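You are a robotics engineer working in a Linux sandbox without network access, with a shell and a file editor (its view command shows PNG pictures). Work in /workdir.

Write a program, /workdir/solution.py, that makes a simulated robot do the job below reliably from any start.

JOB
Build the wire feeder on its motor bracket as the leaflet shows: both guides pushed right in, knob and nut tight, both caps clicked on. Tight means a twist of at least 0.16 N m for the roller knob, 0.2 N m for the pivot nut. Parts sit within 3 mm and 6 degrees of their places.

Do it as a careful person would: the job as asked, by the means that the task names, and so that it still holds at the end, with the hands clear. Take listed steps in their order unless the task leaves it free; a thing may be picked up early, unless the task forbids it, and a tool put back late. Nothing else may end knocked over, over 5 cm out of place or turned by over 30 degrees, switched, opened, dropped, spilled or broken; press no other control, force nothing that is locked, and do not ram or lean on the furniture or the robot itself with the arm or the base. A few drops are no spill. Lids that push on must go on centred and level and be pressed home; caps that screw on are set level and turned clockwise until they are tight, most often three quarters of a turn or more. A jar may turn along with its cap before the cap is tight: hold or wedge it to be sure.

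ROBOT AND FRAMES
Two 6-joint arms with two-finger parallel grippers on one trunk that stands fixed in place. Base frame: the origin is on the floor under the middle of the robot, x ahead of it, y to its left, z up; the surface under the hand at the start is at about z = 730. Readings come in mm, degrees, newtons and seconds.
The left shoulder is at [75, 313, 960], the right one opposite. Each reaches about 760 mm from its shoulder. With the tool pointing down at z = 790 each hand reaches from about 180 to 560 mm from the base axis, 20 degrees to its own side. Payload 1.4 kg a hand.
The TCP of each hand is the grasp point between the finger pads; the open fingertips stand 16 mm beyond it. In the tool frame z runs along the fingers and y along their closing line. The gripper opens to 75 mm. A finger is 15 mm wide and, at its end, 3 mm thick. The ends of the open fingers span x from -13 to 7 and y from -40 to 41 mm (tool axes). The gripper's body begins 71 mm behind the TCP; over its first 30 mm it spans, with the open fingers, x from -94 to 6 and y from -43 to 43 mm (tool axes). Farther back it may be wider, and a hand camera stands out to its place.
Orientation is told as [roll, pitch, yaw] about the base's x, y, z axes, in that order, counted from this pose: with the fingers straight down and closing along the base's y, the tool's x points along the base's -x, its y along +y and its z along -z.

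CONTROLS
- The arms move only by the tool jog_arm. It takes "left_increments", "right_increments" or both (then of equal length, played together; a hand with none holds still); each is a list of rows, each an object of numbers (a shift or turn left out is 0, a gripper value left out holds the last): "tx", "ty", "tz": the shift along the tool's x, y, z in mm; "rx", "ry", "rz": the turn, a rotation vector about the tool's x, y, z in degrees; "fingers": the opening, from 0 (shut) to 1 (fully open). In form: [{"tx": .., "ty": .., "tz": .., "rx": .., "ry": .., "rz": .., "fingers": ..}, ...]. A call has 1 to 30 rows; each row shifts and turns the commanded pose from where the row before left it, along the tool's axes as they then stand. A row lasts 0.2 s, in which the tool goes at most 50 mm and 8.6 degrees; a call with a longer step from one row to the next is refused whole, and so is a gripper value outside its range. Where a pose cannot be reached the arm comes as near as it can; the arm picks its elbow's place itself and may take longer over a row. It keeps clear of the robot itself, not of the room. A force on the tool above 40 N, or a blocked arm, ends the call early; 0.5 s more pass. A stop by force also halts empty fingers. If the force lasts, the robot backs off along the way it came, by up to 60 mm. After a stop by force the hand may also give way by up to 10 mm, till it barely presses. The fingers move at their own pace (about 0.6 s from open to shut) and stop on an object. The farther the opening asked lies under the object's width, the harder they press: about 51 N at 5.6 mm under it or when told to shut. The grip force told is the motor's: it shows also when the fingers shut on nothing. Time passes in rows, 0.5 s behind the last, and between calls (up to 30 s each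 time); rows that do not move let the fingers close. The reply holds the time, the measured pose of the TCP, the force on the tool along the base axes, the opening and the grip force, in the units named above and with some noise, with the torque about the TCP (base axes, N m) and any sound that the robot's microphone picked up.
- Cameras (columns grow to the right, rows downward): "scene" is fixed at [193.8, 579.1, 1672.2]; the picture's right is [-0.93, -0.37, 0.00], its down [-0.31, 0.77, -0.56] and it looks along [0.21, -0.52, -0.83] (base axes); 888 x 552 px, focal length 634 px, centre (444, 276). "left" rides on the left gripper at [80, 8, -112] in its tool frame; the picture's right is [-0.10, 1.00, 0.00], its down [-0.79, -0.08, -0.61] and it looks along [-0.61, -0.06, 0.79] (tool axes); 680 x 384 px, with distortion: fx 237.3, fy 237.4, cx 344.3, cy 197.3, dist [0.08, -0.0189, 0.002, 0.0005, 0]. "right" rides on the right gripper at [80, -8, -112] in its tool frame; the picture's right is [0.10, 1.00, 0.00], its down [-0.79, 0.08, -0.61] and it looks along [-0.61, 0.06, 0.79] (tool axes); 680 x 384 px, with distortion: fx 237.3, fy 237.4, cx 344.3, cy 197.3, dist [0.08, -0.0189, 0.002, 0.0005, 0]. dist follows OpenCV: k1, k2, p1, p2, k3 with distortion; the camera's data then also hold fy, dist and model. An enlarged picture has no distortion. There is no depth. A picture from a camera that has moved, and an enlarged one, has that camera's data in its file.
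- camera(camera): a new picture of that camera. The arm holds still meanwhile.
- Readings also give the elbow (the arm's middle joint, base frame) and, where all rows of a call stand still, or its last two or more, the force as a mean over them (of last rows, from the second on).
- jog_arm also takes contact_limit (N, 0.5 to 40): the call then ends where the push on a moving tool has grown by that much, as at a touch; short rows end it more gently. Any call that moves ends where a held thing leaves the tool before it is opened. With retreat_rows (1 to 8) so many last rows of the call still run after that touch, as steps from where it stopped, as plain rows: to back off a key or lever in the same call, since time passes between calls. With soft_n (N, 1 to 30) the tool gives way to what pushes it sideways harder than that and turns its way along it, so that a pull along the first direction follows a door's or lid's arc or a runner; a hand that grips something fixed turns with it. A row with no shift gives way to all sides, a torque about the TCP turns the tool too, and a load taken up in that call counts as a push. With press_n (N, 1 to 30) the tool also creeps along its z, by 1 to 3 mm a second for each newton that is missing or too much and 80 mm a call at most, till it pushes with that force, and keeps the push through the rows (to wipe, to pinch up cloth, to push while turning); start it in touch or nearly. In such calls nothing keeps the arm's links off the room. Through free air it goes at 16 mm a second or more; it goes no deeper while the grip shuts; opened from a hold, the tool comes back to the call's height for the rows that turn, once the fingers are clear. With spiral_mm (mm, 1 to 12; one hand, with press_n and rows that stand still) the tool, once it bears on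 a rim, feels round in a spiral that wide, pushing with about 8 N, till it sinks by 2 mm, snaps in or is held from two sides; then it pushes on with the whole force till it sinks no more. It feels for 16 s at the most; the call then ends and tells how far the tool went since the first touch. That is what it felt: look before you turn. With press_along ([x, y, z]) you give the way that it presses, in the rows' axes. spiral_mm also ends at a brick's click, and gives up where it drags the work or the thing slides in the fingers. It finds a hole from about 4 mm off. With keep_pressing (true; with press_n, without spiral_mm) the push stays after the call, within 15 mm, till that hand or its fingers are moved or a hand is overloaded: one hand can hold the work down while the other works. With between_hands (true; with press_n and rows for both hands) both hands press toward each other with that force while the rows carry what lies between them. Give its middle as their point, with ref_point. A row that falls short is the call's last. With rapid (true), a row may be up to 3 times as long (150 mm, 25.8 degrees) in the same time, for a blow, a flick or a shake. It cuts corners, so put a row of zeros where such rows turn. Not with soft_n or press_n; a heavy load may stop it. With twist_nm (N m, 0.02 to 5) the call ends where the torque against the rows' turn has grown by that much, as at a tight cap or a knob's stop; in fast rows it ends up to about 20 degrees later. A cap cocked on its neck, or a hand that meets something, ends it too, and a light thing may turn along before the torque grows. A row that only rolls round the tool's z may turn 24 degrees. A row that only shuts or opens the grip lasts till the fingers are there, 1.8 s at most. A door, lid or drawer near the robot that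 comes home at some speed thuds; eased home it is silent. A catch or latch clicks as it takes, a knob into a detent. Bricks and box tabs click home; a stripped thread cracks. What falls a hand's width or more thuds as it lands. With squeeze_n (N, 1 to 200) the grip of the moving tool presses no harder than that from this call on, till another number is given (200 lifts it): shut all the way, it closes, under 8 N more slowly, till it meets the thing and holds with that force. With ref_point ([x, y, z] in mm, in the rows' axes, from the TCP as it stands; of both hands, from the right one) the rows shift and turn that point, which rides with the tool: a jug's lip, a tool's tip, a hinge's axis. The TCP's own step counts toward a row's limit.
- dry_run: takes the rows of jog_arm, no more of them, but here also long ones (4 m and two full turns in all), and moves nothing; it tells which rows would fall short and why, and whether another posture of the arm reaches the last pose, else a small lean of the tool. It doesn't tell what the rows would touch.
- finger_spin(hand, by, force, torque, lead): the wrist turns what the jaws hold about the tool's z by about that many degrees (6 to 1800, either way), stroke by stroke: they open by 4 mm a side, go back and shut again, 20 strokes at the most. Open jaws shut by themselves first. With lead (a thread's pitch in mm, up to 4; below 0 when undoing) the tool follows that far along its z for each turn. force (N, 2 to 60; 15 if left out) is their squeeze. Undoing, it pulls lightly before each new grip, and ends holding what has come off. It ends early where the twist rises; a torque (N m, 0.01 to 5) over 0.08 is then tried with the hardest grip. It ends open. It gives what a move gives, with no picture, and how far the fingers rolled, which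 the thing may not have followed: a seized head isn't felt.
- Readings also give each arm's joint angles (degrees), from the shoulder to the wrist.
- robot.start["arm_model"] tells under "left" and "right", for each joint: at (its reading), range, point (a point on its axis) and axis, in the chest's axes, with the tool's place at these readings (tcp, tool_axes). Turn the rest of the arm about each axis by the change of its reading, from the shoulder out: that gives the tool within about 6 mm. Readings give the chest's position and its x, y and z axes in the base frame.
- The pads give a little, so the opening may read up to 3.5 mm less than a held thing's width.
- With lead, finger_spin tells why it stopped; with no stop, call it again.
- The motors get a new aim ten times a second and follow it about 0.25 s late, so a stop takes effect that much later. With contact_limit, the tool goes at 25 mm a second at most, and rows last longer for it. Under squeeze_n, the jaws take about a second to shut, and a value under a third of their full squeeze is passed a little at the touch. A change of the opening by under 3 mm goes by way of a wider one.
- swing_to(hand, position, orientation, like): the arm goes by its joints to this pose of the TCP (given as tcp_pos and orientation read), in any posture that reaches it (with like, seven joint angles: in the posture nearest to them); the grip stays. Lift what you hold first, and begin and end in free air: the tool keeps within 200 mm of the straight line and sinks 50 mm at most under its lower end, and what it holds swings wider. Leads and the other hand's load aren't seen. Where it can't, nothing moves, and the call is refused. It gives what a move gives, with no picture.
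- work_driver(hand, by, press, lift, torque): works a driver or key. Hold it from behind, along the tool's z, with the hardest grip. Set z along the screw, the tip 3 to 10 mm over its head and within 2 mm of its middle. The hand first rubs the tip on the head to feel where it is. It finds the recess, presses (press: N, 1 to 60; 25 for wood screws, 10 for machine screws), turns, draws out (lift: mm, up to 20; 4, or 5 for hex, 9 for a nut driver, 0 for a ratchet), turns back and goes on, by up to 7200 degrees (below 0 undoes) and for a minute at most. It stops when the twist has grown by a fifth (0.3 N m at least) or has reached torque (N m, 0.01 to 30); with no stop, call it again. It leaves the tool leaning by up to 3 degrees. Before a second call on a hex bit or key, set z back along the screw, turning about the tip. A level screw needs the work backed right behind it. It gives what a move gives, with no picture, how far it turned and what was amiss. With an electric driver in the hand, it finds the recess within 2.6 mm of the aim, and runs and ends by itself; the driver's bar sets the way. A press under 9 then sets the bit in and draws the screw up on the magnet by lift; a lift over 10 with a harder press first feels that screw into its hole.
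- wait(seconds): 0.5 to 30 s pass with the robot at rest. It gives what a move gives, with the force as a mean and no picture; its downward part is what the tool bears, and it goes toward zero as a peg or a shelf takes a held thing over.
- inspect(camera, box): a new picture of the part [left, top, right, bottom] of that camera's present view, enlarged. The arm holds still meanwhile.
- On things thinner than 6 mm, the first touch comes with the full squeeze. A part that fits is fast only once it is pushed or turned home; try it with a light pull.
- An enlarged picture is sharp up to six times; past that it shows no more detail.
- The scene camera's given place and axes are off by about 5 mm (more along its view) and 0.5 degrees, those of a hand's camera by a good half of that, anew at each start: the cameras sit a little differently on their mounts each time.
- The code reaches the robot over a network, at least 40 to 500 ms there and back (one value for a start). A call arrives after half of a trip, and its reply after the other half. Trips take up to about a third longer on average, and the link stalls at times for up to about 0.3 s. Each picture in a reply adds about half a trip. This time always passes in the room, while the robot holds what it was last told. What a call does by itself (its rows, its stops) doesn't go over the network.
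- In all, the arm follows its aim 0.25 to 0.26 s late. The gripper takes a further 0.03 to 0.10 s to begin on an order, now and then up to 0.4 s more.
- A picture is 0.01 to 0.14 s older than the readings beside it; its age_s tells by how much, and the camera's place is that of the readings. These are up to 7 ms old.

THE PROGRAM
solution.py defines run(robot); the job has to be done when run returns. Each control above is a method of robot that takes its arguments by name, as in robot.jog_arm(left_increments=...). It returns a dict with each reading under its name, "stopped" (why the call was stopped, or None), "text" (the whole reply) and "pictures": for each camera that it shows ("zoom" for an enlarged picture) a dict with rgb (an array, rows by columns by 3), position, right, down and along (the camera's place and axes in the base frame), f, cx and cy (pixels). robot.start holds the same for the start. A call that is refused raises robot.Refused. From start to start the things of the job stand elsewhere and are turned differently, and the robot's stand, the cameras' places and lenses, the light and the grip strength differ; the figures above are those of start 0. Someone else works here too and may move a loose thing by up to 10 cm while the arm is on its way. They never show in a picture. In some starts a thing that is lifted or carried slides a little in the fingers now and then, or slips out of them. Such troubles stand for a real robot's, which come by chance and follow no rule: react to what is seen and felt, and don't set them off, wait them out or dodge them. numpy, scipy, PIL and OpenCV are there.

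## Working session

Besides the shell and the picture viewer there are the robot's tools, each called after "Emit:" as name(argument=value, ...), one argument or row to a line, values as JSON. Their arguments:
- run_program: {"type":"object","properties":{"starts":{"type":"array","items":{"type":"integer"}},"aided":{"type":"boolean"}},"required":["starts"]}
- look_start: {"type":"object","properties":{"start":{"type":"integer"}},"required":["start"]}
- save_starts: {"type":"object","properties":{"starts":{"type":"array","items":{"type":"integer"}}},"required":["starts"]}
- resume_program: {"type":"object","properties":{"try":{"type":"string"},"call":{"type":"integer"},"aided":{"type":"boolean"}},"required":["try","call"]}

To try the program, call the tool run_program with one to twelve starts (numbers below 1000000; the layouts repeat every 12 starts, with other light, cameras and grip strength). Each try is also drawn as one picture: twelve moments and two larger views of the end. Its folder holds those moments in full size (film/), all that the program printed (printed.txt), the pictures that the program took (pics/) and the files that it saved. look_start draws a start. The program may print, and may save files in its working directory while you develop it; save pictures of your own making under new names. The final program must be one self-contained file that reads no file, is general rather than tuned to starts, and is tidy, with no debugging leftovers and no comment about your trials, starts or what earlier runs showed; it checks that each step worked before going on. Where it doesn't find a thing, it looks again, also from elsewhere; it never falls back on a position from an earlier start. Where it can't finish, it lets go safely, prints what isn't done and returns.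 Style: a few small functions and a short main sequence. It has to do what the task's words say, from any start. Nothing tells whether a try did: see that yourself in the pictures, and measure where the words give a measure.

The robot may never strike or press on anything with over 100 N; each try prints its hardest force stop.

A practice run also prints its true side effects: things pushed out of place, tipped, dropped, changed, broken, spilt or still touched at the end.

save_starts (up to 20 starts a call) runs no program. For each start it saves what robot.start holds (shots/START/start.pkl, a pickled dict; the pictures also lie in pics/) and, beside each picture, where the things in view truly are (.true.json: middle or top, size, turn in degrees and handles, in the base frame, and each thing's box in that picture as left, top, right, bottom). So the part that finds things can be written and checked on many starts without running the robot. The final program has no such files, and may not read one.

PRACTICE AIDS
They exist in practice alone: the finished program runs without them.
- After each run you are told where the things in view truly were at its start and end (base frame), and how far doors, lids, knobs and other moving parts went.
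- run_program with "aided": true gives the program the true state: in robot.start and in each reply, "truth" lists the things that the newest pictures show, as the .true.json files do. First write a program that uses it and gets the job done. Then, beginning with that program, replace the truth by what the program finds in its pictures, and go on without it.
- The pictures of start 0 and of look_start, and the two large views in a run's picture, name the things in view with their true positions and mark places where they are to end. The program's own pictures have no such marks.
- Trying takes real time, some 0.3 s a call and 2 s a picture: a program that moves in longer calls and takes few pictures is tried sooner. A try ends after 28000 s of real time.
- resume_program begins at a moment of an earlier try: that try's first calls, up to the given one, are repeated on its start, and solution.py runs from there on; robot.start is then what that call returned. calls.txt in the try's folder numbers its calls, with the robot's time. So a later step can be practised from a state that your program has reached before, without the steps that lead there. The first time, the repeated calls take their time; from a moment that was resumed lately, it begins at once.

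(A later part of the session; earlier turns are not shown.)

```bash
cd /workdir/dev && cat src/00_* src/10_* src/20_* src/30_*
```

```text
"""Builds the wire feeder on its motor bracket, in the leaflet's order.

The joint readings are only good to some millimetres and degrees, so all fine work is done relative to the
hand cameras: simple shape models of the bracket and of the parts are fitted to the edges in their pictures.
Poses are 4 x 4 matrices; units are mm, degrees, newtons and seconds.
"""
import functools
import itertools
from dataclasses import dataclass, field

import cv2
import numpy as np
from numpy.lib.stride_tricks import sliding_window_view
from numpy.linalg import inv, norm
from scipy import ndimage
from scipy.optimize import least_squares
from scipy.spatial import ConvexHull
from scipy.spatial.transform import Rotation

X, Y, Z = np.eye(3)
HERE = np.eye(4)
TABLE = 730.0


class Trouble(Exception):
    """A step did not work out; the message says how."""


# ---------------------------------------------------------------------------------------------- poses

def shift(*offset):
    pose = np.eye(4)
    pose[:3, 3] = np.ravel(offset)
    return pose


def turn(axis, angle=1.0):
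    pose = np.eye(4)
    pose[:3, :3] = cv2.Rodrigues(np.radians(angle) * np.asarray(axis, float))[0]
    return pose


def from_step(step):
    return shift(step[:3]) @ turn(step[3:])


def to_step(pose):
    return np.r_[pose[:3, 3], Rotation.from_matrix(pose[:3, :3]).as_rotvec(degrees=True)]


def carry(pose, points):
    return np.asarray(points) @ pose[:3, :3].T + pose[:3, 3]


def placed(poses, points):
    """The points as each of many poses carries them."""
    return points @ np.swapaxes(poses[..., :3, :3], -1, -2) + poses[..., None, :3, 3]


def unit(vector):
    return vector / np.maximum(norm(vector, axis=-1, keepdims=True), 1e-12)


def angle_between(a, b):
    return np.degrees(np.arctan2(norm(np.cross(a, b)), np.dot(a, b)))


def about(point, rotation):
    return shift(point) @ rotation @ shift(-point)


def aimed(pose, axis, direction):
    """The pose, turned on the spot by the least that makes its own `axis` point along `direction`."""
    now = pose[:3, :3] @ axis
    swing = turn(unit(np.cross(now, direction)), angle_between(now, direction))
    return about(pose[:3, 3], swing) @ pose


def spun(pose, across):
    """The pose, turned about its z so that its y comes nearest to the given direction."""
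    x, y, _ = across @ pose[:3, :3]
    return pose @ turn(Z, np.degrees(np.arctan2(-x, y)))
# ---------------------------------------------------------------------------------------------- shapes

class Shape:
    """Convex solids, and the edges by which a camera knows them.

    An edge sample is a point, its tangent, two normals of which one must face the eye, and one that must not.
    A cone is kept as its frame and end circles, since its outline depends on the view.
    """

    def __init__(self, solids=(), edges=np.zeros((0, 5, 3)), cones=()):
        self.solids, self.edges, self.cones = list(solids), edges, list(cones)

    def __add__(self, other):
        return Shape(self.solids + other.solids, np.vstack([self.edges, other.edges]), self.cones + other.cones)

    def at(self, pose):
        edges = self.edges @ pose[:3, :3].T
        edges[:, 0] += pose[:3, 3]
        back = inv(pose)
        solids = [(carry(pose, corners), planes @ back) for corners, planes in self.solids]
        return Shape(solids, edges, [(pose @ frame, *ends) for frame, *ends in self.cones])

    def plain(self):
        """The same solids without their edges."""
        return Shape(self.solids)

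    def corners(self):
        return np.vstack([solid[0] for solid in self.solids])

    def hides(self, points, eye):
        """Which of the points cannot be seen from the eye."""
        hidden = np.zeros(len(points), bool)
        for _, planes in self.solids:
            start = planes[:, :3] @ points.T + planes[:, 3:] + 0.1
            end = (planes[:, :3] @ eye + planes[:, 3] + 0.1)[:, None]
            crossing = start / (start - end + 1e-9)
            enters = np.where(start > 0, np.where(end > 0, 2, crossing), 0).max(0)
            hidden |= enters < np.where(end > 0, crossing, 1).min(0)
        return hidden

    def distance(self, points, limit):
        """About how far each point is from the shape, up to the limit; below zero inside it."""
        flat = points.reshape(-1, 3)
        nearest = np.full(len(flat), limit, float)
        for corners, planes in self.solids:
            near = np.arange(len(flat))
            for axis in (2, 1, 0):
                along = flat[near, axis]
                near = near[(along > corners[:, axis].min() - limit) & (along < corners[:, axis].max() + limit)]
            nearest[near] = np.minimum(nearest[near], (flat[near] @ planes[:, :3].T + planes[:, 3]).max(1))
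        return nearest.reshape(points.shape[:-1])

    def outline(self, eye):
        """Points and tangents of the edges and rounded outlines that face the eye."""
        facing = np.einsum('nij,nj->in', self.edges[:, 2:], unit(eye - self.edges[:, 0]))
        samples = [self.edges[(facing[:2].max(0) > 0.1) & (facing[2] <= 0.1), :2]]
        for frame, z0, r0, z1, r1 in self.cones:
            x, y, z = (eye - frame[:3, 3]) @ frame[:3, :3]
            graze = (r0 + (r1 - r0) * (z - z0) / (z1 - z0)) / np.hypot(x, y)
            for side in (-1, 1) if abs(graze) < 0.8 else ():
                angle = np.arctan2(y, x) + side * np.arccos(graze)
                out = np.array([np.cos(angle), np.sin(angle), 0])
                samples.append(line(*carry(frame, [r0 * out + z0 * Z, r1 * out + z1 * Z])).edges[:, :2])
        samples = np.vstack(samples)
        return samples[:, 0], samples[:, 1]


def edge(points, tangents, face, other_face, away=0):
    return Shape(edges=np.stack(np.broadcast_arrays(points, tangents, face, other_face, away), 1))


def line(start, end, face=Z, other_face=Z, away=0):
    span = np.subtract(end, start)
    count = int(min(norm(span) * 1.25, 3.1 * norm(span) ** 0.5))
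    return edge(start + np.outer(np.arange(1, count + 1) / (count + 1), span), unit(span), face, other_face, away)


def spokes(count):
    angles = np.arange(count) * 2 * np.pi / count
    return np.c_[np.cos(angles), np.sin(angles), np.zeros(count)]


def ring(z, radius, face=Z, rim=False):
    """A circle round the z axis: a mark on a flat face or, as a rim, that face's outer edge."""
    out = spokes(int(17.1 * radius ** 0.5))
    return edge(radius * out + z * Z, np.cross(Z, out), face, out if rim else face)


def solid(corners):
    corners = np.array(corners, float)
    return Shape([(corners, np.unique(ConvexHull(corners).equations.round(5), axis=0))])


def box(xs, ys, zs):
    corners = np.array(list(itertools.product(xs, ys, zs)), float)
    shape = solid(corners)
    for a, b in itertools.combinations(corners, 2):
        if np.count_nonzero(a - b) == 1:
            shape += line(a, b, *np.diag(np.sign(a - corners.mean(0)))[a == b])
    return shape


def bevelled_box(xs, ys, zs, bevel, dark=False):
    """A box with cut edges; of a dark one only the outline shows."""
    corners = np.array(list(itertools.product(xs, ys, zs)), float)
    outward = np.sign(corners - corners.mean(0))
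    inner = corners - bevel * outward
    shape = solid(np.vstack([inner + bevel * outward * axis for axis in (X, Y, Z)]))
    for a, b in itertools.combinations(range(8), 2):
        faces = np.diag(outward[a])[outward[a] == outward[b]]
        for face in faces if len(faces) == 2 else ():
            cut = unit(faces.sum(0))
            for normals in ((face, face, cut), (cut, cut, face)) if dark else [(face, cut)]:
                shape += line(inner[a] + bevel * face, inner[b] + bevel * face, *normals)
    return shape


def cone(z0, r0, z1, r1, rims=(True, True)):
    shape = solid(np.vstack([r0 * spokes(16) + z0 * Z, r1 * spokes(16) + z1 * Z]))
    for z, radius, face in itertools.compress(((z0, r0, -Z), (z1, r1, Z)), rims):
        shape += ring(z, radius, face, rim=True)
    return shape + Shape(cones=[(HERE, z0, r0, z1, r1)])


def cylinder(z0, z1, radius, rims=(True, True)):
    return cone(z0, radius, z1, radius, rims)


def joined(shapes):
    return sum(shapes, Shape())
# ---------------------------------------------------------------------------------------------- the things

SHAFT, PIVOT, LEVER_POST = shift(0, -36, 0), shift(-45, 16, 0), shift(47, -46, 0)
WOOD, GREEN, GREY, YELLOW, RED, BLUE, HIDDEN = range(7)
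BEARING_PIN = shift(45, -23, 0)
NO_RIM, LOWER_RIM, UPPER_RIM = (False, False), (True, False), (False, True)


def bracket_shape():
    """The motor bracket; its origin lies on the table under its middle, and x runs from IN to OUT."""
    base = bevelled_box((-85, 85), (-80, 80), (0, 3.5), 0.5, dark=True)
    base += joined(ring(4, 3.33).at(shift(x, y, 0)) for x in (-74, 74) for y in (-68, 68))
    stand = box((-28, 28), (-64, -8), (4, 58)) + box((-55, 57), (59, 63), (4, 58))
    plate = bevelled_box((-59.93, 59.93), (-64.93, 64.93), (58, 65.8), 1.63, dark=True)
    plate += joined(ring(66, 3.87).at(shift(x, y, 0)) for x, y in ((-24, -54), (24, -54), (-20, 52), (20, 52)))
    stops = box((-15, 20), (25, 29), (65, 74)) + box((37, 57), (46, 54), (65, 80))
    block = box((43.9, 60.1), (-9.06, 9.06), (63, 85))
    block += (ring(43.9, 4.35, -Z) + ring(60.1, 4.35)).at(shift(0, 0, 78) @ turn(Y, 90))
    blocks = joined(block.at(shift(0, -20, 0) @ turn(Z, angle)) for angle in (0, 180))
    shaft = cylinder(66, 71, 7.95, UPPER_RIM) + cylinder(72, 81.6, 4.9, UPPER_RIM) + cylinder(82, 93.5, 3).plain()
    pivot = cylinder(66, 79, 3.9, NO_RIM) + cylinder(79, 89.5, 3).plain()
    post = cylinder(66, 85.1, 6.95) + cone(85.1, 6.95, 86.1, 6.1, UPPER_RIM)
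    post += cylinder(86, 100.85, 2.9, UPPER_RIM) + cone(100.85, 2.9, 102.1, 1.9, UPPER_RIM)
    posts = shaft.at(SHAFT) + pivot.at(PIVOT) + post.at(LEVER_POST)
    return base + stand.plain() + plate + stops.plain() + blocks + posts


def guide_shape():
    head = cylinder(0.3, 15.2, 7) + cone(15.2, 7, 16, 6.3, NO_RIM) + ring(16, 2.7)
    return head + cylinder(-29, 0.3, 4, NO_RIM) + cone(-38, 1.7, -29, 4, LOWER_RIM)


def roller_shape():
    body = cylinder(0.75, 11.25, 15) + cone(11.25, 15, 12, 14.4, UPPER_RIM) + ring(12, 5.96)
    groove = ring(4.6, 15, rim=True) + ring(6.5, 15, rim=True)
    return body + groove + cone(0, 14.4, 0.75, 15, NO_RIM)


def knob_shape():
    top = cylinder(14, 16.1, 12.7) + cone(16.1, 12.7, 17, 12, UPPER_RIM)
    return ring(0, 3.9, -Z) + cylinder(0, 5.5, 8, LOWER_RIM) + cylinder(5.5, 13.3, 13.5) + top


def arm_shape():
    hub = cylinder(0, 14, 9) + ring(14, 4.7) + ring(0, 4.7, -Z)
    bar = bevelled_box((5, 102), (-7, 7), (0, 13.9), 1.5) + bevelled_box((34, 56), (-31.6, -5), (0, 7), 1.5)
    pin = cylinder(7, 23.7, 4, UPPER_RIM) + cone(23.7, 4, 25, 2.77, UPPER_RIM)
    fork = bevelled_box((82, 102), (-7.1, 7.1), (13.9, 21), 1)
    fork += joined(bevelled_box(prong, (-7.1, 7.1), (21, 29.1), 1) for prong in ((82, 88.4), (96, 102)))
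    return hub + bar + pin.at(BEARING_PIN) + fork


def nut_shape():
    top = cone(14.2, 12.5, 15, 11.9, UPPER_RIM) + ring(15, 3.94)
    return ring(0, 3.9, -Z) + cylinder(0, 5, 7, LOWER_RIM) + cylinder(5, 14.2, 12.5) + top


def bearing_shape():
    rings = ((9, 11.05), (8.4, 10.45), (8.4, 6.5), (9, 6), (9, 4.9), (8.4, 4.38))
    face = ring(9, 12.38, rim=True) + joined(ring(z, radius) for z, radius in rings)
    return cone(0, 12.4, 0.53, 13, NO_RIM) + cylinder(0.53, 8.37, 13) + face


def cap_shape():
    groove = ring(8.23, 7.19, rim=True) + ring(9.63, 7.19, rim=True)
    return ring(0, 4, -Z) + cylinder(0, 11, 7.19) + groove + cone(11, 7.19, 12, 6.43, UPPER_RIM)


def lever_shape():
    """The tension lever; its origin lies under its eye, and its rod runs along x."""
    eye = cylinder(0.1, 7.1, 7.45) + ring(8, 6.9, rim=True) + ring(8, 3.93) + ring(7.2, 3.34)
    rod = cylinder(6, 72, 2.35, NO_RIM) + cylinder(72, 73.2, 6.95) + cylinder(73.2, 81.4, 5.8).plain()
    knob = cone(81.4, 9.1, 82.25, 9.97, LOWER_RIM) + cylinder(82.25, 110.8, 9.97)
    return eye + (rod + knob).at(shift(0, 0, 4) @ turn(Y, 90))


@dataclass(eq=False)
class Part:
    """A part, which goes onto its seat along its own -z."""
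    name: str
    shape: Shape
    colour: int
    seat: np.ndarray            # its place on the bracket
    travel: float               # from the first touch to the seat
    width: float                # between the fingers
    grip: tuple                 # the ends of the line along which the pads may hold it
    clicks: bool = False        # it snaps on
    round: bool = True          # its turn about z does not matter
    play: float = 9.0           # or else how far that turn may be off when it is put on
    height: float = 0.0         # given if it fits either way up
    torque: float = 0.0         # given if it screws on
    rides: str = ''             # the part that carries its seat
    clamps: str = ''            # the part that can no longer swing once it is tight
    pose: np.ndarray = None     # where it was last seen or let go
    sure: float = 0.0           # how sure it is that it lies there
    fast: bool = False          # it has been felt to be tight, or has clicked
    tried: list = field(default_factory=list)   # hands and tool poses with which it has been gripped, and a weight

    def __post_init__(self):
        middles = [corners.mean(0) for corners, _ in self.shape.solids]
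        volumes = [ConvexHull(corners).volume for corners, _ in self.shape.solids]
        self.home = self.seat
        self.corners = self.shape.corners()
        self.size = np.ptp(self.corners, axis=0).max()
        self.middle = np.average(middles, 0, volumes)
        self.mark = middles[np.argmax(volumes)] if self.colour == RED else self.middle


def leaflet():
    """The parts in the order in which they go on."""
    arm = PIVOT @ shift(0, 0, 66) @ turn(Z, 0.5)
    return [
        Part('inlet guide', guide_shape(), BLUE, shift(-60, -20, 78) @ turn(Y, -90), 38, 14, (6 * Z, 16 * Z)),
        Part('outlet guide', guide_shape(), YELLOW, shift(60, -20, 78) @ turn(Y, 90), 38, 14, (6 * Z, 16 * Z)),
        Part('drive roller', roller_shape(), GREY, SHAFT @ shift(0, 0, 72), 22, 30, (Z, 11 * Z), height=12),
        Part('roller knob', knob_shape(), GREY, SHAFT @ shift(0, 0, 84), 10, 27, (5 * Z, 14 * Z), torque=0.16),
        Part('pressure arm', arm_shape(), GREY, arm, 24, 18, (Z, 13 * Z), round=False),
        Part('pivot nut', nut_shape(), YELLOW, PIVOT @ shift(0, 0, 80), 10, 25, (5 * Z, 14 * Z), torque=0.2,
             clamps='pressure arm'),
        Part('pressure bearing', bearing_shape(), RED, arm @ BEARING_PIN @ shift(0, 0, 7), 18, 26,
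             (0.5 * Z, 8.5 * Z), height=9, rides='pressure arm'),
        Part('bearing cap', cap_shape(), GREY, arm @ BEARING_PIN @ shift(0, 0, 17), 8, 14, (Z, 11 * Z),
             clicks=True, rides='pressure arm'),
        Part('tension lever', lever_shape(), RED, LEVER_POST @ shift(0, 0, 86) @ turn(Z, 90), 16, 15,
             (0.5 * Z, 7.5 * Z), round=False, play=3.5, height=8),
        Part('lever cap', cap_shape(), YELLOW, LEVER_POST @ shift(0, 0, 95), 7, 14, (Z, 11 * Z), clicks=True),
    ]


def finger_sections(opening):
    """Corners of a finger's cross-sections in the tool's frame, from its tip to its root."""
    sections = ((16, -5.5, 6.2, 3), (-13, -33, 5.8, 8.5), (-52, -95, 5.8, 26), (-71, -95, 5.8, 26))
    return np.array([[(x, opening / 2 + y, z) for x in (back, front) for y in (0, thick)]
                     for z, back, front, thick in sections])


def fingers_shape(opening):
    sections = finger_sections(opening)
    fingers = joined(solid(np.vstack(sections[k:k + 2]) * [1, side, 1]) for k in (0, 1) for side in (-1, 1))
    return fingers + solid(list(itertools.product((-94, 6), (-50, 50), (-100, -62))))


def finger_edges(opening):
    """The edges of the fingers that their own camera sees."""
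    edges = np.array([[(5, 0, 16), (-5, 0, 16)], [(-6.84, -0.35, 14), (-33.2, 0.91, -14)],
                      [(5.59, 3.27, 14), (5.61, 7.69, -10.9)], [(5.61, 7.69, -10.9), (5.47, 20, -40)],
                      [(6.15, 0, 15.5), (6.15, 2.5, 15.5)]]) + opening / 2 * Y
    return joined(line(*(ends * [1, side, 1]), X, X) for ends in edges for side in (-1, 1))
# ---------------------------------------------------------------------------------------------- edge fitting

class Picture:
    """An enlarged, and so undistorted, picture with the camera's pose and the fingers that cover part of it."""

    def __init__(self, data, camera, cover):
        self.camera, self.cover = camera, cover
        self.rgb = data['rgb'].astype(np.float32)
        self.focal = data['f']
        self.centre = np.array([data['cx'], data['cy']]) - 0.5
        self.size = np.array(self.rgb.shape[1::-1])

    def project(self, points):
        return points[..., :2] / np.maximum(points[..., 2:], 1.0) * self.focal + self.centre

    def on_level(self, pixel, height):
        """The point at this height that the pixel shows."""
        ray = self.camera[:3, :3] @ [*(pixel - self.centre), self.focal]
        return self.camera[:3, 3] + ray * (height - self.camera[2, 3]) / min(ray[2], -1)

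    def scale_on_table(self):
        """Pixels per mm where the middle of the picture meets the table."""
        return max(0.5, self.focal / carry(inv(self.camera), self.on_level(self.size / 2, TABLE))[2])

    def silhouette(self, shape, margin):
        """The pixels that show the shape or come within `margin` mm of it."""
        mask = np.zeros(self.rgb.shape[:2], np.uint8)
        for corners, _ in shape.solids:
            seen = carry(inv(self.camera), corners)
            if seen[:, 2].min() > 5:
                outline = cv2.convexHull(self.project(seen).round().astype(np.int32))
                cv2.fillConvexPoly(mask, outline, 1)
                cv2.polylines(mask, [outline], True, 1, 1 + int(2 * margin * self.focal / seen[:, 2].max()))
        return mask > 0

    def shows(self, pixels, margin=2):
        return np.all((pixels > margin) & (pixels < self.size - 1 - margin), -1)

    def steps_across(self, pixels, normals, reach):
        """Offsets and strengths (0 to 1) of the colour steps on short lines through the pixels."""
        pace = max(1.0, reach / 10)
        offsets = np.arange(-np.ceil(reach / pace) - 2, np.ceil(reach / pace) + 3) * pace
        smooth = cv2.GaussianBlur(self.rgb, (0, 0), 0.8 * pace)
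        lines = pixels[:, None] + offsets[:, None] * normals[:, None]
        beside = 1.5 * pace * normals[:, None, ::-1] * [1, -1]
        colours = sum(cv2.remap(smooth, (lines + k * beside).astype(np.float32), None, cv2.INTER_LINEAR,
                                borderMode=cv2.BORDER_REPLICATE) for k in (-1, 0, 1)) / 3
        slope = norm(colours[:, 2:] - colours[:, :-2], axis=2)
        before, here, after = slope[:, :-2], slope[:, 1:-1], slope[:, 2:]
        strength = np.where((here > before) & (here >= after), np.maximum(here - 5, 0), 0)
        finer = np.clip(0.5 * (after - before) / np.maximum(2 * here - before - after, 1e-6), -1, 1)
        return offsets[2:-2] + finer * pace, strength / (strength + 20)


def visible_edges(shape, pose, picture, cover, most=1500):
    """The edge samples that the picture shows, their pixels and normals, and the share of the shape that is in view.

    The pose and the cover are given in the camera's frame.
    """
    eye = inv(pose)[:3, 3]
    points, tangents = shape.outline(eye)
    kept = np.flatnonzero(picture.shows(picture.project(carry(pose, points))))
    stride = 1 + len(kept) // most
    kept = kept[::stride][~cover.hides(carry(pose, points[kept[::stride]]), np.zeros(3))]
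    share = stride * len(kept) / len(points)
    kept = kept[~shape.hides(points[kept], eye)]
    pixels = picture.project(carry(pose, points[kept]))
    along = unit(picture.project(carry(pose, points[kept] + 0.1 * tangents[kept])) - pixels)
    return points[kept], pixels, along[:, ::-1] * [1, -1], share


class EdgeSearch:
    """The colour steps that a picture has near each of some edge samples."""

    def __init__(self, picture, samples, pose, reach):
        self.picture = picture
        self.points, self.pixels, self.normals = samples
        self.scale = picture.focal / carry(pose, self.points)[:, 2:]
        usual = np.median(self.scale)
        offsets, self.strengths = picture.steps_across(self.pixels, self.normals * self.scale / usual, max(3, reach * usual))
        self.offsets = offsets * self.scale / usual

    def match(self, pose, spread):
        """For each sample: how far its likeliest edge lies (mm), its weight, and how a small step moves it."""
        seen = carry(pose, self.points)
        gaps = self.offsets - np.sum((self.picture.project(seen) - self.pixels) * self.normals, 1, keepdims=True)
        likely = self.strengths * np.exp(-0.5 * (gaps / np.maximum(spread * self.scale, 0.6)) ** 2)
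        best = np.arange(len(gaps)), likely.argmax(1)
        push = np.c_[self.normals, -np.sum(self.normals * seen[:, :2], 1) / seen[:, 2]]
        push = (push * self.picture.focal / seen[:, 2:] / self.scale) @ pose[:3, :3]
        return (gaps / self.scale)[best], likely[best], np.c_[push, np.radians(np.cross(self.points, push))]


def fit_edges(shape, guess, picture, reach, doubt, cover):
    """Moves a shape onto the picture's edges; returns its pose, how well it fits (0 to 1) and the share in view.

    `reach` is how far off the edges may lie, `doubt` how far off the guess may be along and about the shape's
    own axes, and `cover` what else stands before the camera.
    """
    pose = guess
    hold = np.diag(1 / np.square(doubt, dtype=float))
    for span in np.geomspace(reach, 0.6, 2 + int(np.log2(reach / 0.6))):
        *samples, share = visible_edges(shape, pose, picture, cover)
        if len(samples[0]) < 10:
            return guess, 0.0, 1.0
        search = EdgeSearch(picture, samples, pose, span)
        for spread in span * np.array([0.6, 0.45, 0.35, 0.25]):
            gaps, weights, moves = search.match(pose, spread)
            weighted = moves.T * weights / (4 * spread) ** 2
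            strayed = to_step(inv(guess) @ pose)
            pose = pose @ from_step(np.linalg.solve(weighted @ moves + hold, weighted @ gaps - hold @ strayed))
    return pose, np.minimum(2 * weights, 1).mean(), share
```

```bash
cd /workdir/dev && cat src/35_* src/37_* src/40_* src/45_*
```

```text
def edge_maps(picture, shrink, border):
    """How strongly each place of the shrunk picture looks like an edge, for eight directions."""
    small = cv2.resize(picture.rgb, None, fx=shrink, fy=shrink, interpolation=cv2.INTER_AREA)
    slope = (cv2.Sobel(small, -1, 1, 0) + 1j * cv2.Sobel(small, -1, 0, 1)) / 4
    doubled = np.sum(slope ** 2, 2)
    strength = np.maximum(np.sqrt(np.abs(doubled)) - 5, 0)
    maps = []
    for angle in np.arange(8) * np.pi / 4:
        fitting = strength / (strength + 20) * np.maximum(np.cos(np.angle(doubled) - angle), 0) ** 2
        maps.append(np.pad(cv2.GaussianBlur(cv2.dilate(fitting, np.ones((3, 3))) + fitting, (0, 0), 0.7), border))
    return np.array(maps, np.float32) / 2


def slide_onto_edges(shape, guesses, picture, slack, grain, cover):
    """Slides each guess across the view, by up to `slack`, to where it matches best; the best comes first."""
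    shrink = float(np.clip(guesses[0][2, 3] / picture.focal / grain, 0.05, 1))
    span = int(slack / grain) + 1
    windows = sliding_window_view(edge_maps(picture, shrink, span + 1), (2 * span + 1,) * 2, (1, 2))
    scored = []
    for guess in guesses:
        points, pixels, normals, share = visible_edges(shape, guess, picture, cover, most=240)
        if len(points) >= 10:
            ways = np.round(np.arctan2(normals[:, 1], normals[:, 0]) * 8 / np.pi).astype(int) % 8
            columns, rows = (pixels * shrink).astype(int).T + 1
            _, score, _, best = cv2.minMaxLoc(windows[ways, rows, columns].sum(0) / (len(points) + 5))
            across = (np.array(best) - span) / shrink * carry(guess, points)[:, 2].mean() / picture.focal
            scored.append((score * share ** 0.5, shift(*across, 0) @ guess))
    return [guess for _, guess in sorted(scored, key=lambda entry: -entry[0])]


def best_fit(shape, guesses, picture, slack, doubt, cover=Shape(), grain=0.6, tries=3):
    """The pose near one of the guesses, the likeliest first, at which much of the shape fits well, and how well."""
    to_camera = inv(picture.camera)
    cover, guesses = (cover + picture.cover).at(to_camera), to_camera @ guesses
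    starts = slide_onto_edges(shape, guesses, picture, slack, grain, cover)[:tries]
    fits = [fit_edges(shape, start, picture, reach * grain, doubt, cover)
            for start, reach in [*itertools.product(starts, (2, 5)), (guesses[0], 5)]]
    pose, quality, _ = max(fits, key=lambda fit: fit[1] * fit[2] ** 0.5)
    return picture.camera @ pose, quality
# ---------------------------------------------------------------------------------------------- knowing the parts

def colour_map(picture, cover):
    """The colour of each pixel, or HIDDEN behind the cover. The camera's cast is taken from the wood and the boards."""
    logs = np.log(cv2.GaussianBlur(picture.rgb, (0, 0), 1.0) + 6)
    tints = logs[..., ::2] - logs[..., 1:2]
    casts = np.vstack([tints[::4, ::4].reshape(-1, 2) - usual for usual in ((0.11, -0.26), (-0.35, -0.155))])
    casts = casts[np.abs(casts).max(1) < 0.13]
    red, blue = np.moveaxis(tints - (np.median(casts, 0) if len(casts) > 1000 else 0), 2, 0)
    rules = {HIDDEN: picture.silhouette(cover + picture.cover, 3), BLUE: (blue > 0.28) & (blue - red > 0.68),
             RED: red > 0.4 + 0.3 * np.maximum(-0.55 - blue, 0), YELLOW: blue < -0.5,
             GREEN: red + 0.5 * blue < -0.24, GREY: blue - 0.4 * red > -0.12}
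    return np.select(list(rules.values()), list(rules), WOOD).astype(np.uint8)


def blobs(picture, colours, crowding):
    """Colour, place and area (mm2) of the patches that may be parts; `crowding` limits that colour round them."""
    scale = picture.scale_on_table()
    for colour in (BLUE, RED, YELLOW, GREY):
        mask = (colours == colour).astype(np.float32)
        if colour == GREY:
            mask = (cv2.GaussianBlur(mask, (0, 0), 3 * scale) > 0.6) & (cv2.blur(mask, (int(70 * scale),) * 2) < crowding)
        mask = cv2.morphologyEx(mask.astype(np.uint8), cv2.MORPH_CLOSE, np.ones((int(8 * scale),) * 2))
        _, _, stats, middles = cv2.connectedComponentsWithStats(mask)
        for count, middle in zip(stats[1:, cv2.CC_STAT_AREA], middles[1:]):
            place = picture.on_level(middle, TABLE + 14)
            area = count * (carry(inv(picture.camera), place)[2] / picture.focal) ** 2
            if 25 < area < 4000 and 140 < place[0] < 740 and abs(place[1]) < 600:
                yield colour, place, area


def resting_turns(part):
    """The ways in which the part can lie on a flat table, but for its turn about the vertical."""
    hull = ConvexHull(part.corners)
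    heights = -(hull.equations[:, :3] @ part.middle + hull.equations[:, 3])
    downs = []
    for height, down in sorted(zip(heights, hull.equations[:, :3]), key=lambda face: face[1][2]):
        steady = np.max(hull.equations @ [*(part.middle + height * down), 1]) < 1e-3 and height < 17
        down = np.array([np.hypot(*down[:2]), 0, down[2]]) if part.round else down
        needless = part.height and down[2] > (0.1 if part.round else -0.9)
        if steady and not needless and all(angle_between(down, other) > 20 for other in downs):
            downs.append(down)
    return [aimed(HERE, down + 1e-6 * X, -Z) for down in downs]


def laid(part, rotation, place):
    """The part's pose with this rotation, its mark over `place` and its lowest point level with that."""
    mark, lowest = carry(rotation, part.mark), carry(rotation, part.corners)[:, 2].min()
    return shift(place - [mark[0], mark[1], lowest]) @ rotation


def guesses_at(part, eye, place, floor):
    """The poses in which the part may lie or lean on the floor, if the eye sees its mark in line with the place."""
    leaning = [turn(Y, tilt) for tilt in (22, 45, 158)[:2 if part.height else 3]] if part.size < 40 else []
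    for rest in resting_turns(part) + leaning:
        count = 1 + int((12 + 0.35 * part.size) * (np.hypot(*rest[:2, 2]) if part.round else 1))
        for heading in np.arange(count) * 360 / count:
            pose = laid(part, turn(Z, heading) @ rest, floor * Z)
            mark = carry(pose, part.mark)
            yield shift(eye + (place - eye) * (mark[2] - eye[2]) / (place[2] - eye[2]) - mark) @ pose


def likeness(part, pose, picture, colours):
    """How much more of the part's colour there is inside its outline than just outside (0 to 1)."""
    inside, wider = (picture.silhouette(part.shape.at(pose), margin) & (colours != HIDDEN) for margin in (0, 4))
    own = np.isin(colours, (part.colour, GREY if part.colour == RED else part.colour))
    contrast = own[inside].sum() / (inside.sum() + 50) - own[wider & ~inside].sum() / (wider.sum() - inside.sum() + 1)
    return np.clip(contrast / 0.6, 0, 1)


def looseness(part):
    """How far off a guess at a loose part may be. The lever's eye lies flat, though that is hard to see."""
    return np.array([6, 6, 6, 0.001 if part.height and not part.round else 8, 8, 0.001 if part.round else 5])


def settle(part, pose, picture, slack, cover):
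    """Fits a loose part from the pose and from a few that lean and turn a little otherwise."""
    doubt = looseness(part)
    turns = np.vstack([0 * Z, spokes(8), 1.8 * spokes(8)]) + np.outer([0, -0.8, 0.8], Z)[:, None]
    turns = sorted(np.unique((turns * doubt[3:]).reshape(-1, 3).round(), axis=0), key=norm)
    guesses = [pose @ about(part.middle, turn(axis)) for axis in turns]
    return best_fit(part.shape, guesses, picture, slack, doubt, cover, 0.4 + part.size / 200, 4)


def recognise(part, picture, colours, cover, place, floor, hints=()):
    """The pose in which the part fits best at a blob or near a hint, and how sure that is (0 to 1)."""
    guesses = list(guesses_at(part, picture.camera[:3, 3], place, floor))
    fits = [best_fit(part.shape, guesses, picture, 12 + part.size / 6, looseness(part), cover, 0.5 + part.size / 100, 5)]
    if fits[0][1] > 0.15:
        fits.append(settle(part, fits[0][0], picture, 5, cover))
    fits += [settle(part, hint, picture, 12, cover) for hint in hints]
    rated, to_camera = [], inv(picture.camera)
    for pose, quality in fits:
        afloat = max(0, abs(carry(pose, part.corners)[:, 2].min() - floor) - 10)
        share = visible_edges(part.shape, to_camera @ pose, picture, (cover + picture.cover).at(to_camera))[3]
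        sure = quality * min(1, share + 0.3) * likeness(part, pose, picture, colours) * np.exp(-(afloat / 12) ** 2)
        rated.append((pose, sure))
    return max(rated, key=lambda fit: fit[1])
# ---------------------------------------------------------------------------------------------- the arms

DOWN = np.diag([-1.0, 1, -1, 1])
WRIST_TO_TCP = np.array([44, 0, 166.3])
UPPER_ARM, FOREARM, FOREARM_BEND, WRIST_LINK = 264, np.hypot(245, 60), np.arctan2(60, 245), 74
PLATFORM_MIDDLE, PLATFORM_HALF_SIZE, PLATFORM_MARGIN = np.array([0, 0, 823]), np.array([130, 600, 29]), 43
HAND_CORNERS = np.array([(x, side * y, z) for side in (-1, 1)
                         for x, y, z in ((0, 46, 4), (88, 8, -127), (-90, 55, -68), (-54, 0, -205), (4, 54, -58))])
JOINT_RANGES = np.array([[-100, 100], [-60, 115], [22, 172], [-88, 88], [-88, 88], [-118, 118]])
JOINT_STIFFNESS = np.radians([80, 80, 80, 20, 10, 10])


def tool_pose(root, joints):
    """The tool's pose, for one set of joint angles or many, of the arm that stands at `root`."""
    heading, shoulder, elbow, wrist, lean, roll = np.radians(np.nan_to_num(joints)).reshape(-1, 6).T
    pitch = shoulder + elbow + wrist - np.pi
    reach = (20j + UPPER_ARM * np.exp(1j * shoulder) + FOREARM * np.exp(1j * (shoulder + elbow - FOREARM_BEND))
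             - WRIST_LINK * np.exp(1j * pitch))
    poses = np.tile(HERE, (len(pitch), 1, 1))
    poses[:, :3, 3] = root + np.c_[reach.imag * np.cos(heading), reach.imag * np.sin(heading), reach.real]
    poses[:, :3, :3] = (Rotation.from_euler('ZYX', np.c_[heading, pitch, lean])
                        * Rotation.from_rotvec(np.outer(roll, Z))).as_matrix()
    return (poses @ DOWN @ shift(WRIST_TO_TCP)).reshape(*np.shape(joints)[:-1], 4, 4)


def joints_for(root, poses):
    """The joint angles for one tool pose or many; NaN where a pose is out of reach."""
    wrist = poses[..., :3, 3] - poses[..., :3, :3] @ WRIST_TO_TCP - root
    heading = np.arctan2(wrist[..., 1], wrist[..., 0])
    cos, sin = np.cos(heading)[..., None], np.sin(heading)[..., None]
    axes = poses[..., :3, :3] * [-1, 1, -1]
    ahead, aside = cos * axes[..., 0, :] + sin * axes[..., 1, :], cos * axes[..., 1, :] - sin * axes[..., 0, :]
    pitch = np.arctan2(ahead[..., 2], axes[..., 2, 2])
    out = np.hypot(wrist[..., 0], wrist[..., 1]) - 20 + WRIST_LINK * np.sin(pitch)
    up = wrist[..., 2] + WRIST_LINK * np.cos(pitch)
    with np.errstate(invalid='ignore'):
        bend = np.arccos((out ** 2 + up ** 2 - UPPER_ARM ** 2 - FOREARM ** 2) / (2 * UPPER_ARM * FOREARM))
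    shoulder = np.arctan2(out, up) - np.arctan2(FOREARM * np.sin(bend), UPPER_ARM + FOREARM * np.cos(bend))
    elbow = bend + FOREARM_BEND
    lean, roll = np.arcsin(np.clip(-aside[..., 2], -1, 1)), np.arctan2(aside[..., 0], aside[..., 1])
    return np.degrees(np.stack([heading, shoulder, elbow, pitch - shoulder - elbow + np.pi, lean, roll], -1))


def camera_pose(data):
    pose = shift(data['position'])
    pose[:3, :3] = Rotation.from_matrix(np.transpose([data['right'], data['down'], data['along']])).as_matrix()
    return pose


class Hand:
    """An arm with its gripper and camera. Its poses and joints are the readings, corrected by `offsets`."""

    def __init__(self, robot, name):
        self.robot, self.name, self.side = robot, name, 1 if name == 'left' else -1
        self.root = self.told_root = np.array([60.0, 300 * self.side, 960])
        self.offsets = np.zeros(6)
        self.friction = np.array([0.22, 0.85, 0.35, 0.4, 0.35, 0.35])
        self.held = None            # the pose, in the tool's frame, of the part between the fingers
        self.source = None          # the tool's pose when it took that part up
        self.bulk = HAND_POINTS     # points all over the hand and that part
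        self.heard_snap = False
        self.lens = robot.start['pictures'][name]
        self.note(robot.start)
        self.ordered = self.motors
        self.mount = inv(self.pose) @ camera_pose(self.lens)

    def note(self, reply):
        told = {key: reply[f'{self.name}_{key}'] for key in ('tcp_pos', 'orientation', 'gripper_width')}
        axes = Rotation.from_euler('xyz', told['orientation'], degrees=True).as_rotvec(degrees=True)
        self.motors = joints_for(self.told_root, shift(told['tcp_pos']) @ turn(axes) @ DOWN)
        self.opening, self.reply = told['gripper_width'], reply
        self.heard_snap |= 'snap' in reply['text']

    @property
    def joints(self):
        return self.motors + self.offsets

    @property
    def pose(self):
        return tool_pose(self.root, self.joints)

    def leeway(self, poses):
        """What these tool poses leave to spare: degrees in the joints, or mm at the robot's own platform."""
        motors = joints_for(self.root, poses) - self.offsets
        corners = placed(tool_pose(self.told_root, motors), HAND_CORNERS)
        gap = norm(np.maximum(np.abs(corners - PLATFORM_MIDDLE) - PLATFORM_HALF_SIZE, 0), axis=-1).min(-1)
        spare = np.minimum(motors - JOINT_RANGES[:, 0], JOINT_RANGES[:, 1] - motors).min(-1)
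        return np.nan_to_num(np.minimum(spare, gap - PLATFORM_MARGIN), nan=-90)

    def send(self, orders):
        """Leads the motors' aim through these joint angles, in as many rows as that takes."""
        aims = [self.ordered]
        for order in orders:
            step = to_step(inv(tool_pose(self.told_root, aims[-1])) @ tool_pose(self.told_root, order))
            aims += list(np.linspace(aims[-1], order, 2 + int(max(norm(step[:3]) / 46, norm(step[3:]) / 8.2)))[1:])
        for first in range(0, len(aims) - 1, 30):
            batch = aims[first:first + 31]
            steps = [to_step(inv(a) @ b) for a, b in itertools.pairwise(tool_pose(self.told_root, aim) for aim in batch)]
            rows = [dict(zip(('tx', 'ty', 'tz', 'rx', 'ry', 'rz'), step.tolist())) for step in steps]
            self.ordered = batch[-1]
            self.jog(rows)

    def jog(self, rows, **options):
        self.note(self.robot.jog_arm(**{f'{self.name}_increments': rows}, **options))
        if self.reply['stopped'] or 'out of reach' in self.reply['text']:
            self.ordered = self.motors
            raise Trouble(self.reply['stopped'] or f'the {self.name} hand fell short')

    def drive(self, path, force=None):
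        """Follows a path of joint angles, aiming ahead by what friction and the wanted force (or cycle of forces) take.

        Moves through free air (with no force given) refine what is known of the friction and of the motors' aim.
        """
        ways = np.clip(np.diff([self.joints, *path], axis=0) * len(path) / 0.1, -1, 1)
        orders = path - self.offsets + ways * self.friction
        if force is not None:
            nudged = tool_pose(self.root, path[-1] + np.eye(6)) - tool_pose(self.root, path[-1])
            orders += np.resize(force, (len(path), 3)) @ np.degrees(nudged[:, :3, 3]).T / 1000 / JOINT_STIFFNESS
        self.send(np.clip(orders, *(JOINT_RANGES + [1.5, -1.5]).T))
        if force is None:
            short = path[-1] - self.joints
            if norm((tool_pose(self.root, path[-1]) - self.pose)[:3, 3]) > 20:
                log('short', short)
                self.relax()
                raise Trouble(f'something is in the way of the {self.name} hand')
            self.ordered = self.ordered - 0.45 * short
            self.friction = np.clip(self.friction + 0.1 * short.clip(-0.5, 0.5) * ways[-1], 0.1, 1.5)

    def follow(self, poses, force=None):
        poses = np.array(poses)
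        within = self.leeway(poses) > -2
        if not within[-1]:
            raise Trouble(f'the {self.name} hand cannot reach that far')
        self.drive(joints_for(self.root, poses[within]), force)

    def move(self, pose, pace=25, force=None):
        """Goes straight to a pose, by `pace` mm a row."""
        start = self.pose
        step = to_step(inv(start) @ pose)
        shares = np.linspace(0, 1, 2 + int(max(norm(step[:3]) / pace, norm(step[3:]) / 6)))[1:]
        self.follow([start @ from_step(share * step) for share in shares], force)

    def home_in(self, pose):
        """Goes the last few mm to a pose, and again till the readings agree with it; eases off what it lands on."""
        above = np.inf
        for _ in range(3):
            self.move(pose, pace=5)
            log('at grip', to_step(inv(pose) @ self.pose))
            off = (self.pose - pose)[:3, 3]
            if norm(off * [0.7, 0.7, 1]) < 1.2:
                return
            if 4 < off[2] and 4 < above < np.inf:
                raise Trouble('the fingers have landed on something')
            above = min(above, off[2])
        if above > 1.2:
            self.move(shift(above * Z) @ self.pose)

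    def raised(self, pose, height=TABLE):
        """A pose above this one with the whole hand over `height`, leant and shifted as the arm's reach demands."""
        pose = shift(0, 0, max(0, height - carry(pose, self.bulk)[:, 2].min())) @ pose
        if self.leeway(pose) > 0:
            return pose
        inward = unit((self.root - pose[:3, 3]) * [1, 1, 0])
        options = np.array([shift(back * way) @ about(pose[:3, 3], turn(np.cross(Z, way), lean)) @ pose
                            for back in (0, 20, 40, 80) for lean in (0, 4, 8, 14, 22, 32, 45) for way in (inward, X)])
        return options[np.argmax(np.minimum(self.leeway(options), 0))]

    def travel(self, pose, height=TABLE + 125):
        """Goes to a pose by way of the given height: straight up, across by the joints, and straight down."""
        up, down = self.raised(self.pose, height), self.raised(pose, height)
        ends = joints_for(self.root, np.array([self.pose, up, down, pose]))
        across = np.linspace(ends[1], ends[2], 2 + int(norm(ends[2] - ends[1]) / 8))
        across = [self.raised(tool_pose(self.root, joints), height - 5) for joints in across]
        rise, descent = ([low @ from_step(share * to_step(inv(low) @ high)) for share in (0.08, 0.3, 0.65)]
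                         if norm(high - low) > 5 else [] for low, high in ((self.pose, up), (pose, down)))
        self.follow(rise + across + descent[::-1] + [pose])

    def lift(self, by):
        self.move(self.raised(shift(by * Z) @ self.pose), pace=12)

    def open_to(self, width):
        self.jog([{'fingers': float(np.clip(width / 75, 0, 1))}])

    def shut(self, squeeze=200):
        self.jog([{'fingers': 0}], squeeze_n=squeeze)

    def relax(self):
        """Takes the push off whatever the tool bears on."""
        self.send([self.motors])

    def let_go(self):
        self.relax()
        self.held, self.bulk = None, HAND_POINTS
        self.open_to(self.opening + 10)

    def snap(self, points, margin):
        """A picture that shows these points and `margin` mm round them, as large as it can."""
        camera, lens = self.pose @ self.mount, self.lens
        seen = carry(inv(camera), points)
        seen = np.vstack([seen + margin * side for side in (X, -X, Y, -Y)])
        rays = np.clip(seen / np.maximum(seen[:, 2:], 1), [-1.3, -0.8, 1], [1.3, 0.8, 1])
        matrix = np.array([[lens['f'], 0, lens['cx']], [0, lens['fy'], lens['cy']], [0, 0, 1]])
        pixels = cv2.projectPoints(rays, np.zeros(3), np.zeros(3), matrix, np.array(lens['dist']))[0][:, 0]
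        whole = np.array(lens['rgb'].shape[1::-1])
        half = whole / 2 * np.clip(np.max(np.ptp(pixels, axis=0) / whole), 1 / 6, 1)
        middle = np.clip((pixels.min(0) + pixels.max(0)) / 2, half, whole - half)
        reply = self.robot.inspect(camera=self.name, box=[*(middle - half).tolist(), *(middle + half).tolist()])
        return Picture(reply['pictures']['zoom'], camera, fingers_shape(self.opening).at(self.pose))


def finger_points(section, spacing, opening, stroke=0):
    """Points over both faces of both fingers between one cross-section and the next, as they open by `stroke`."""
    low, high = finger_sections(opening)[section:section + 2] + np.outer([0, 0.5, 0, 0.5], stroke * Y)
    rows = np.linspace(low, high, 1 + int(abs(high[0, 2] - low[0, 2]) / spacing))
    points = np.vstack([np.linspace(row[:2], row[2:], 2 + int(np.ptp(row[:, 0]) / spacing)).reshape(-1, 3) for row in rows])
    return np.vstack([points, points * [1, -1, 1]])


BODY_POINTS = np.vstack([finger_points(1, 19, 20, 25), list(itertools.product((-94, -44, 6), (-45, 0, 45), (-71, -100))),
                         list(itertools.product((74, 102), (-22, 22), (-108, -134)))])
HAND_POINTS = np.vstack([BODY_POINTS, [(0, -40, 16), (0, 40, 16)]])
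CAMERA_PLACE = np.array([80.0, 0, -112])
SIGHT_POINTS = np.linspace((10, 0, -2), (50, 0, -65), 9)
# ---------------------------------------------------------------------------------------------- the table top

class Ground:
    """A map of how high the table, the boards and their cradles stand; NaN where none of them has been seen."""
    CELL, CORNER = 2.0, np.array([100, -700])

    def __init__(self):
        self.levels = np.full((350, 700), np.nan)
        self.places = np.dstack([np.moveaxis(np.indices(self.levels.shape), 0, 2) * self.CELL + self.CORNER,
                                 np.full(self.levels.shape, TABLE + 10)])
        self.filled = self.unseen = self.room = self.boards = self.tops = np.zeros(self.levels.shape)

    def learn(self, picture, colours):
        grey = np.log(picture.rgb[..., 1] + 6)
        size = picture.scale_on_table()
        bumps = np.abs(cv2.GaussianBlur(grey, (0, 0), 0.5 * size) - cv2.GaussianBlur(grey, (0, 0), 1.2 * size)) > 0.035
        wood = ndimage.minimum_filter(colours == WOOD, 3 + int(2 * size))
        inner = ndimage.minimum_filter(colours == GREEN, int(7 * size)) & ~ndimage.maximum_filter(wood, int(20 * size))
        cradles = ndimage.maximum_filter(bumps & inner, int(4 * size))
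        levels = np.select([cradles, colours == GREEN, wood], [23, 10, 0], np.nan)
        seen = carry(inv(picture.camera), self.places)
        pixels = picture.project(seen)
        shown = picture.shows(pixels) & (norm(seen, axis=2) < 520)
        found = levels[tuple(pixels[shown].round().astype(int).T[::-1])]
        self.levels[shown] = np.where(np.isnan(found), self.levels[shown], found)
        self.unseen, nearest = ndimage.distance_transform_edt(np.isnan(self.levels), self.CELL, return_indices=True)
        self.filled = self.levels[tuple(nearest)]
        self.room = sum(ndimage.distance_transform_edt((self.filled == level) & (self.unseen < 5), self.CELL)
                        for level in (0, 10))
        self.boards = ndimage.minimum_filter(np.minimum(self.filled, 10), 5)
        self.tops = self.filled + np.clip(2 * self.unseen - 40, 0, 200) * (self.places[..., 0] > 590)

    def under(self, points, layer):
        """What a layer of the map holds under these points."""
        cells = np.clip((points[..., :2] - self.CORNER) / self.CELL + 0.5, 0, np.subtract(layer.shape, 1)).astype(int)
        return layer[cells[..., 0], cells[..., 1]]
```

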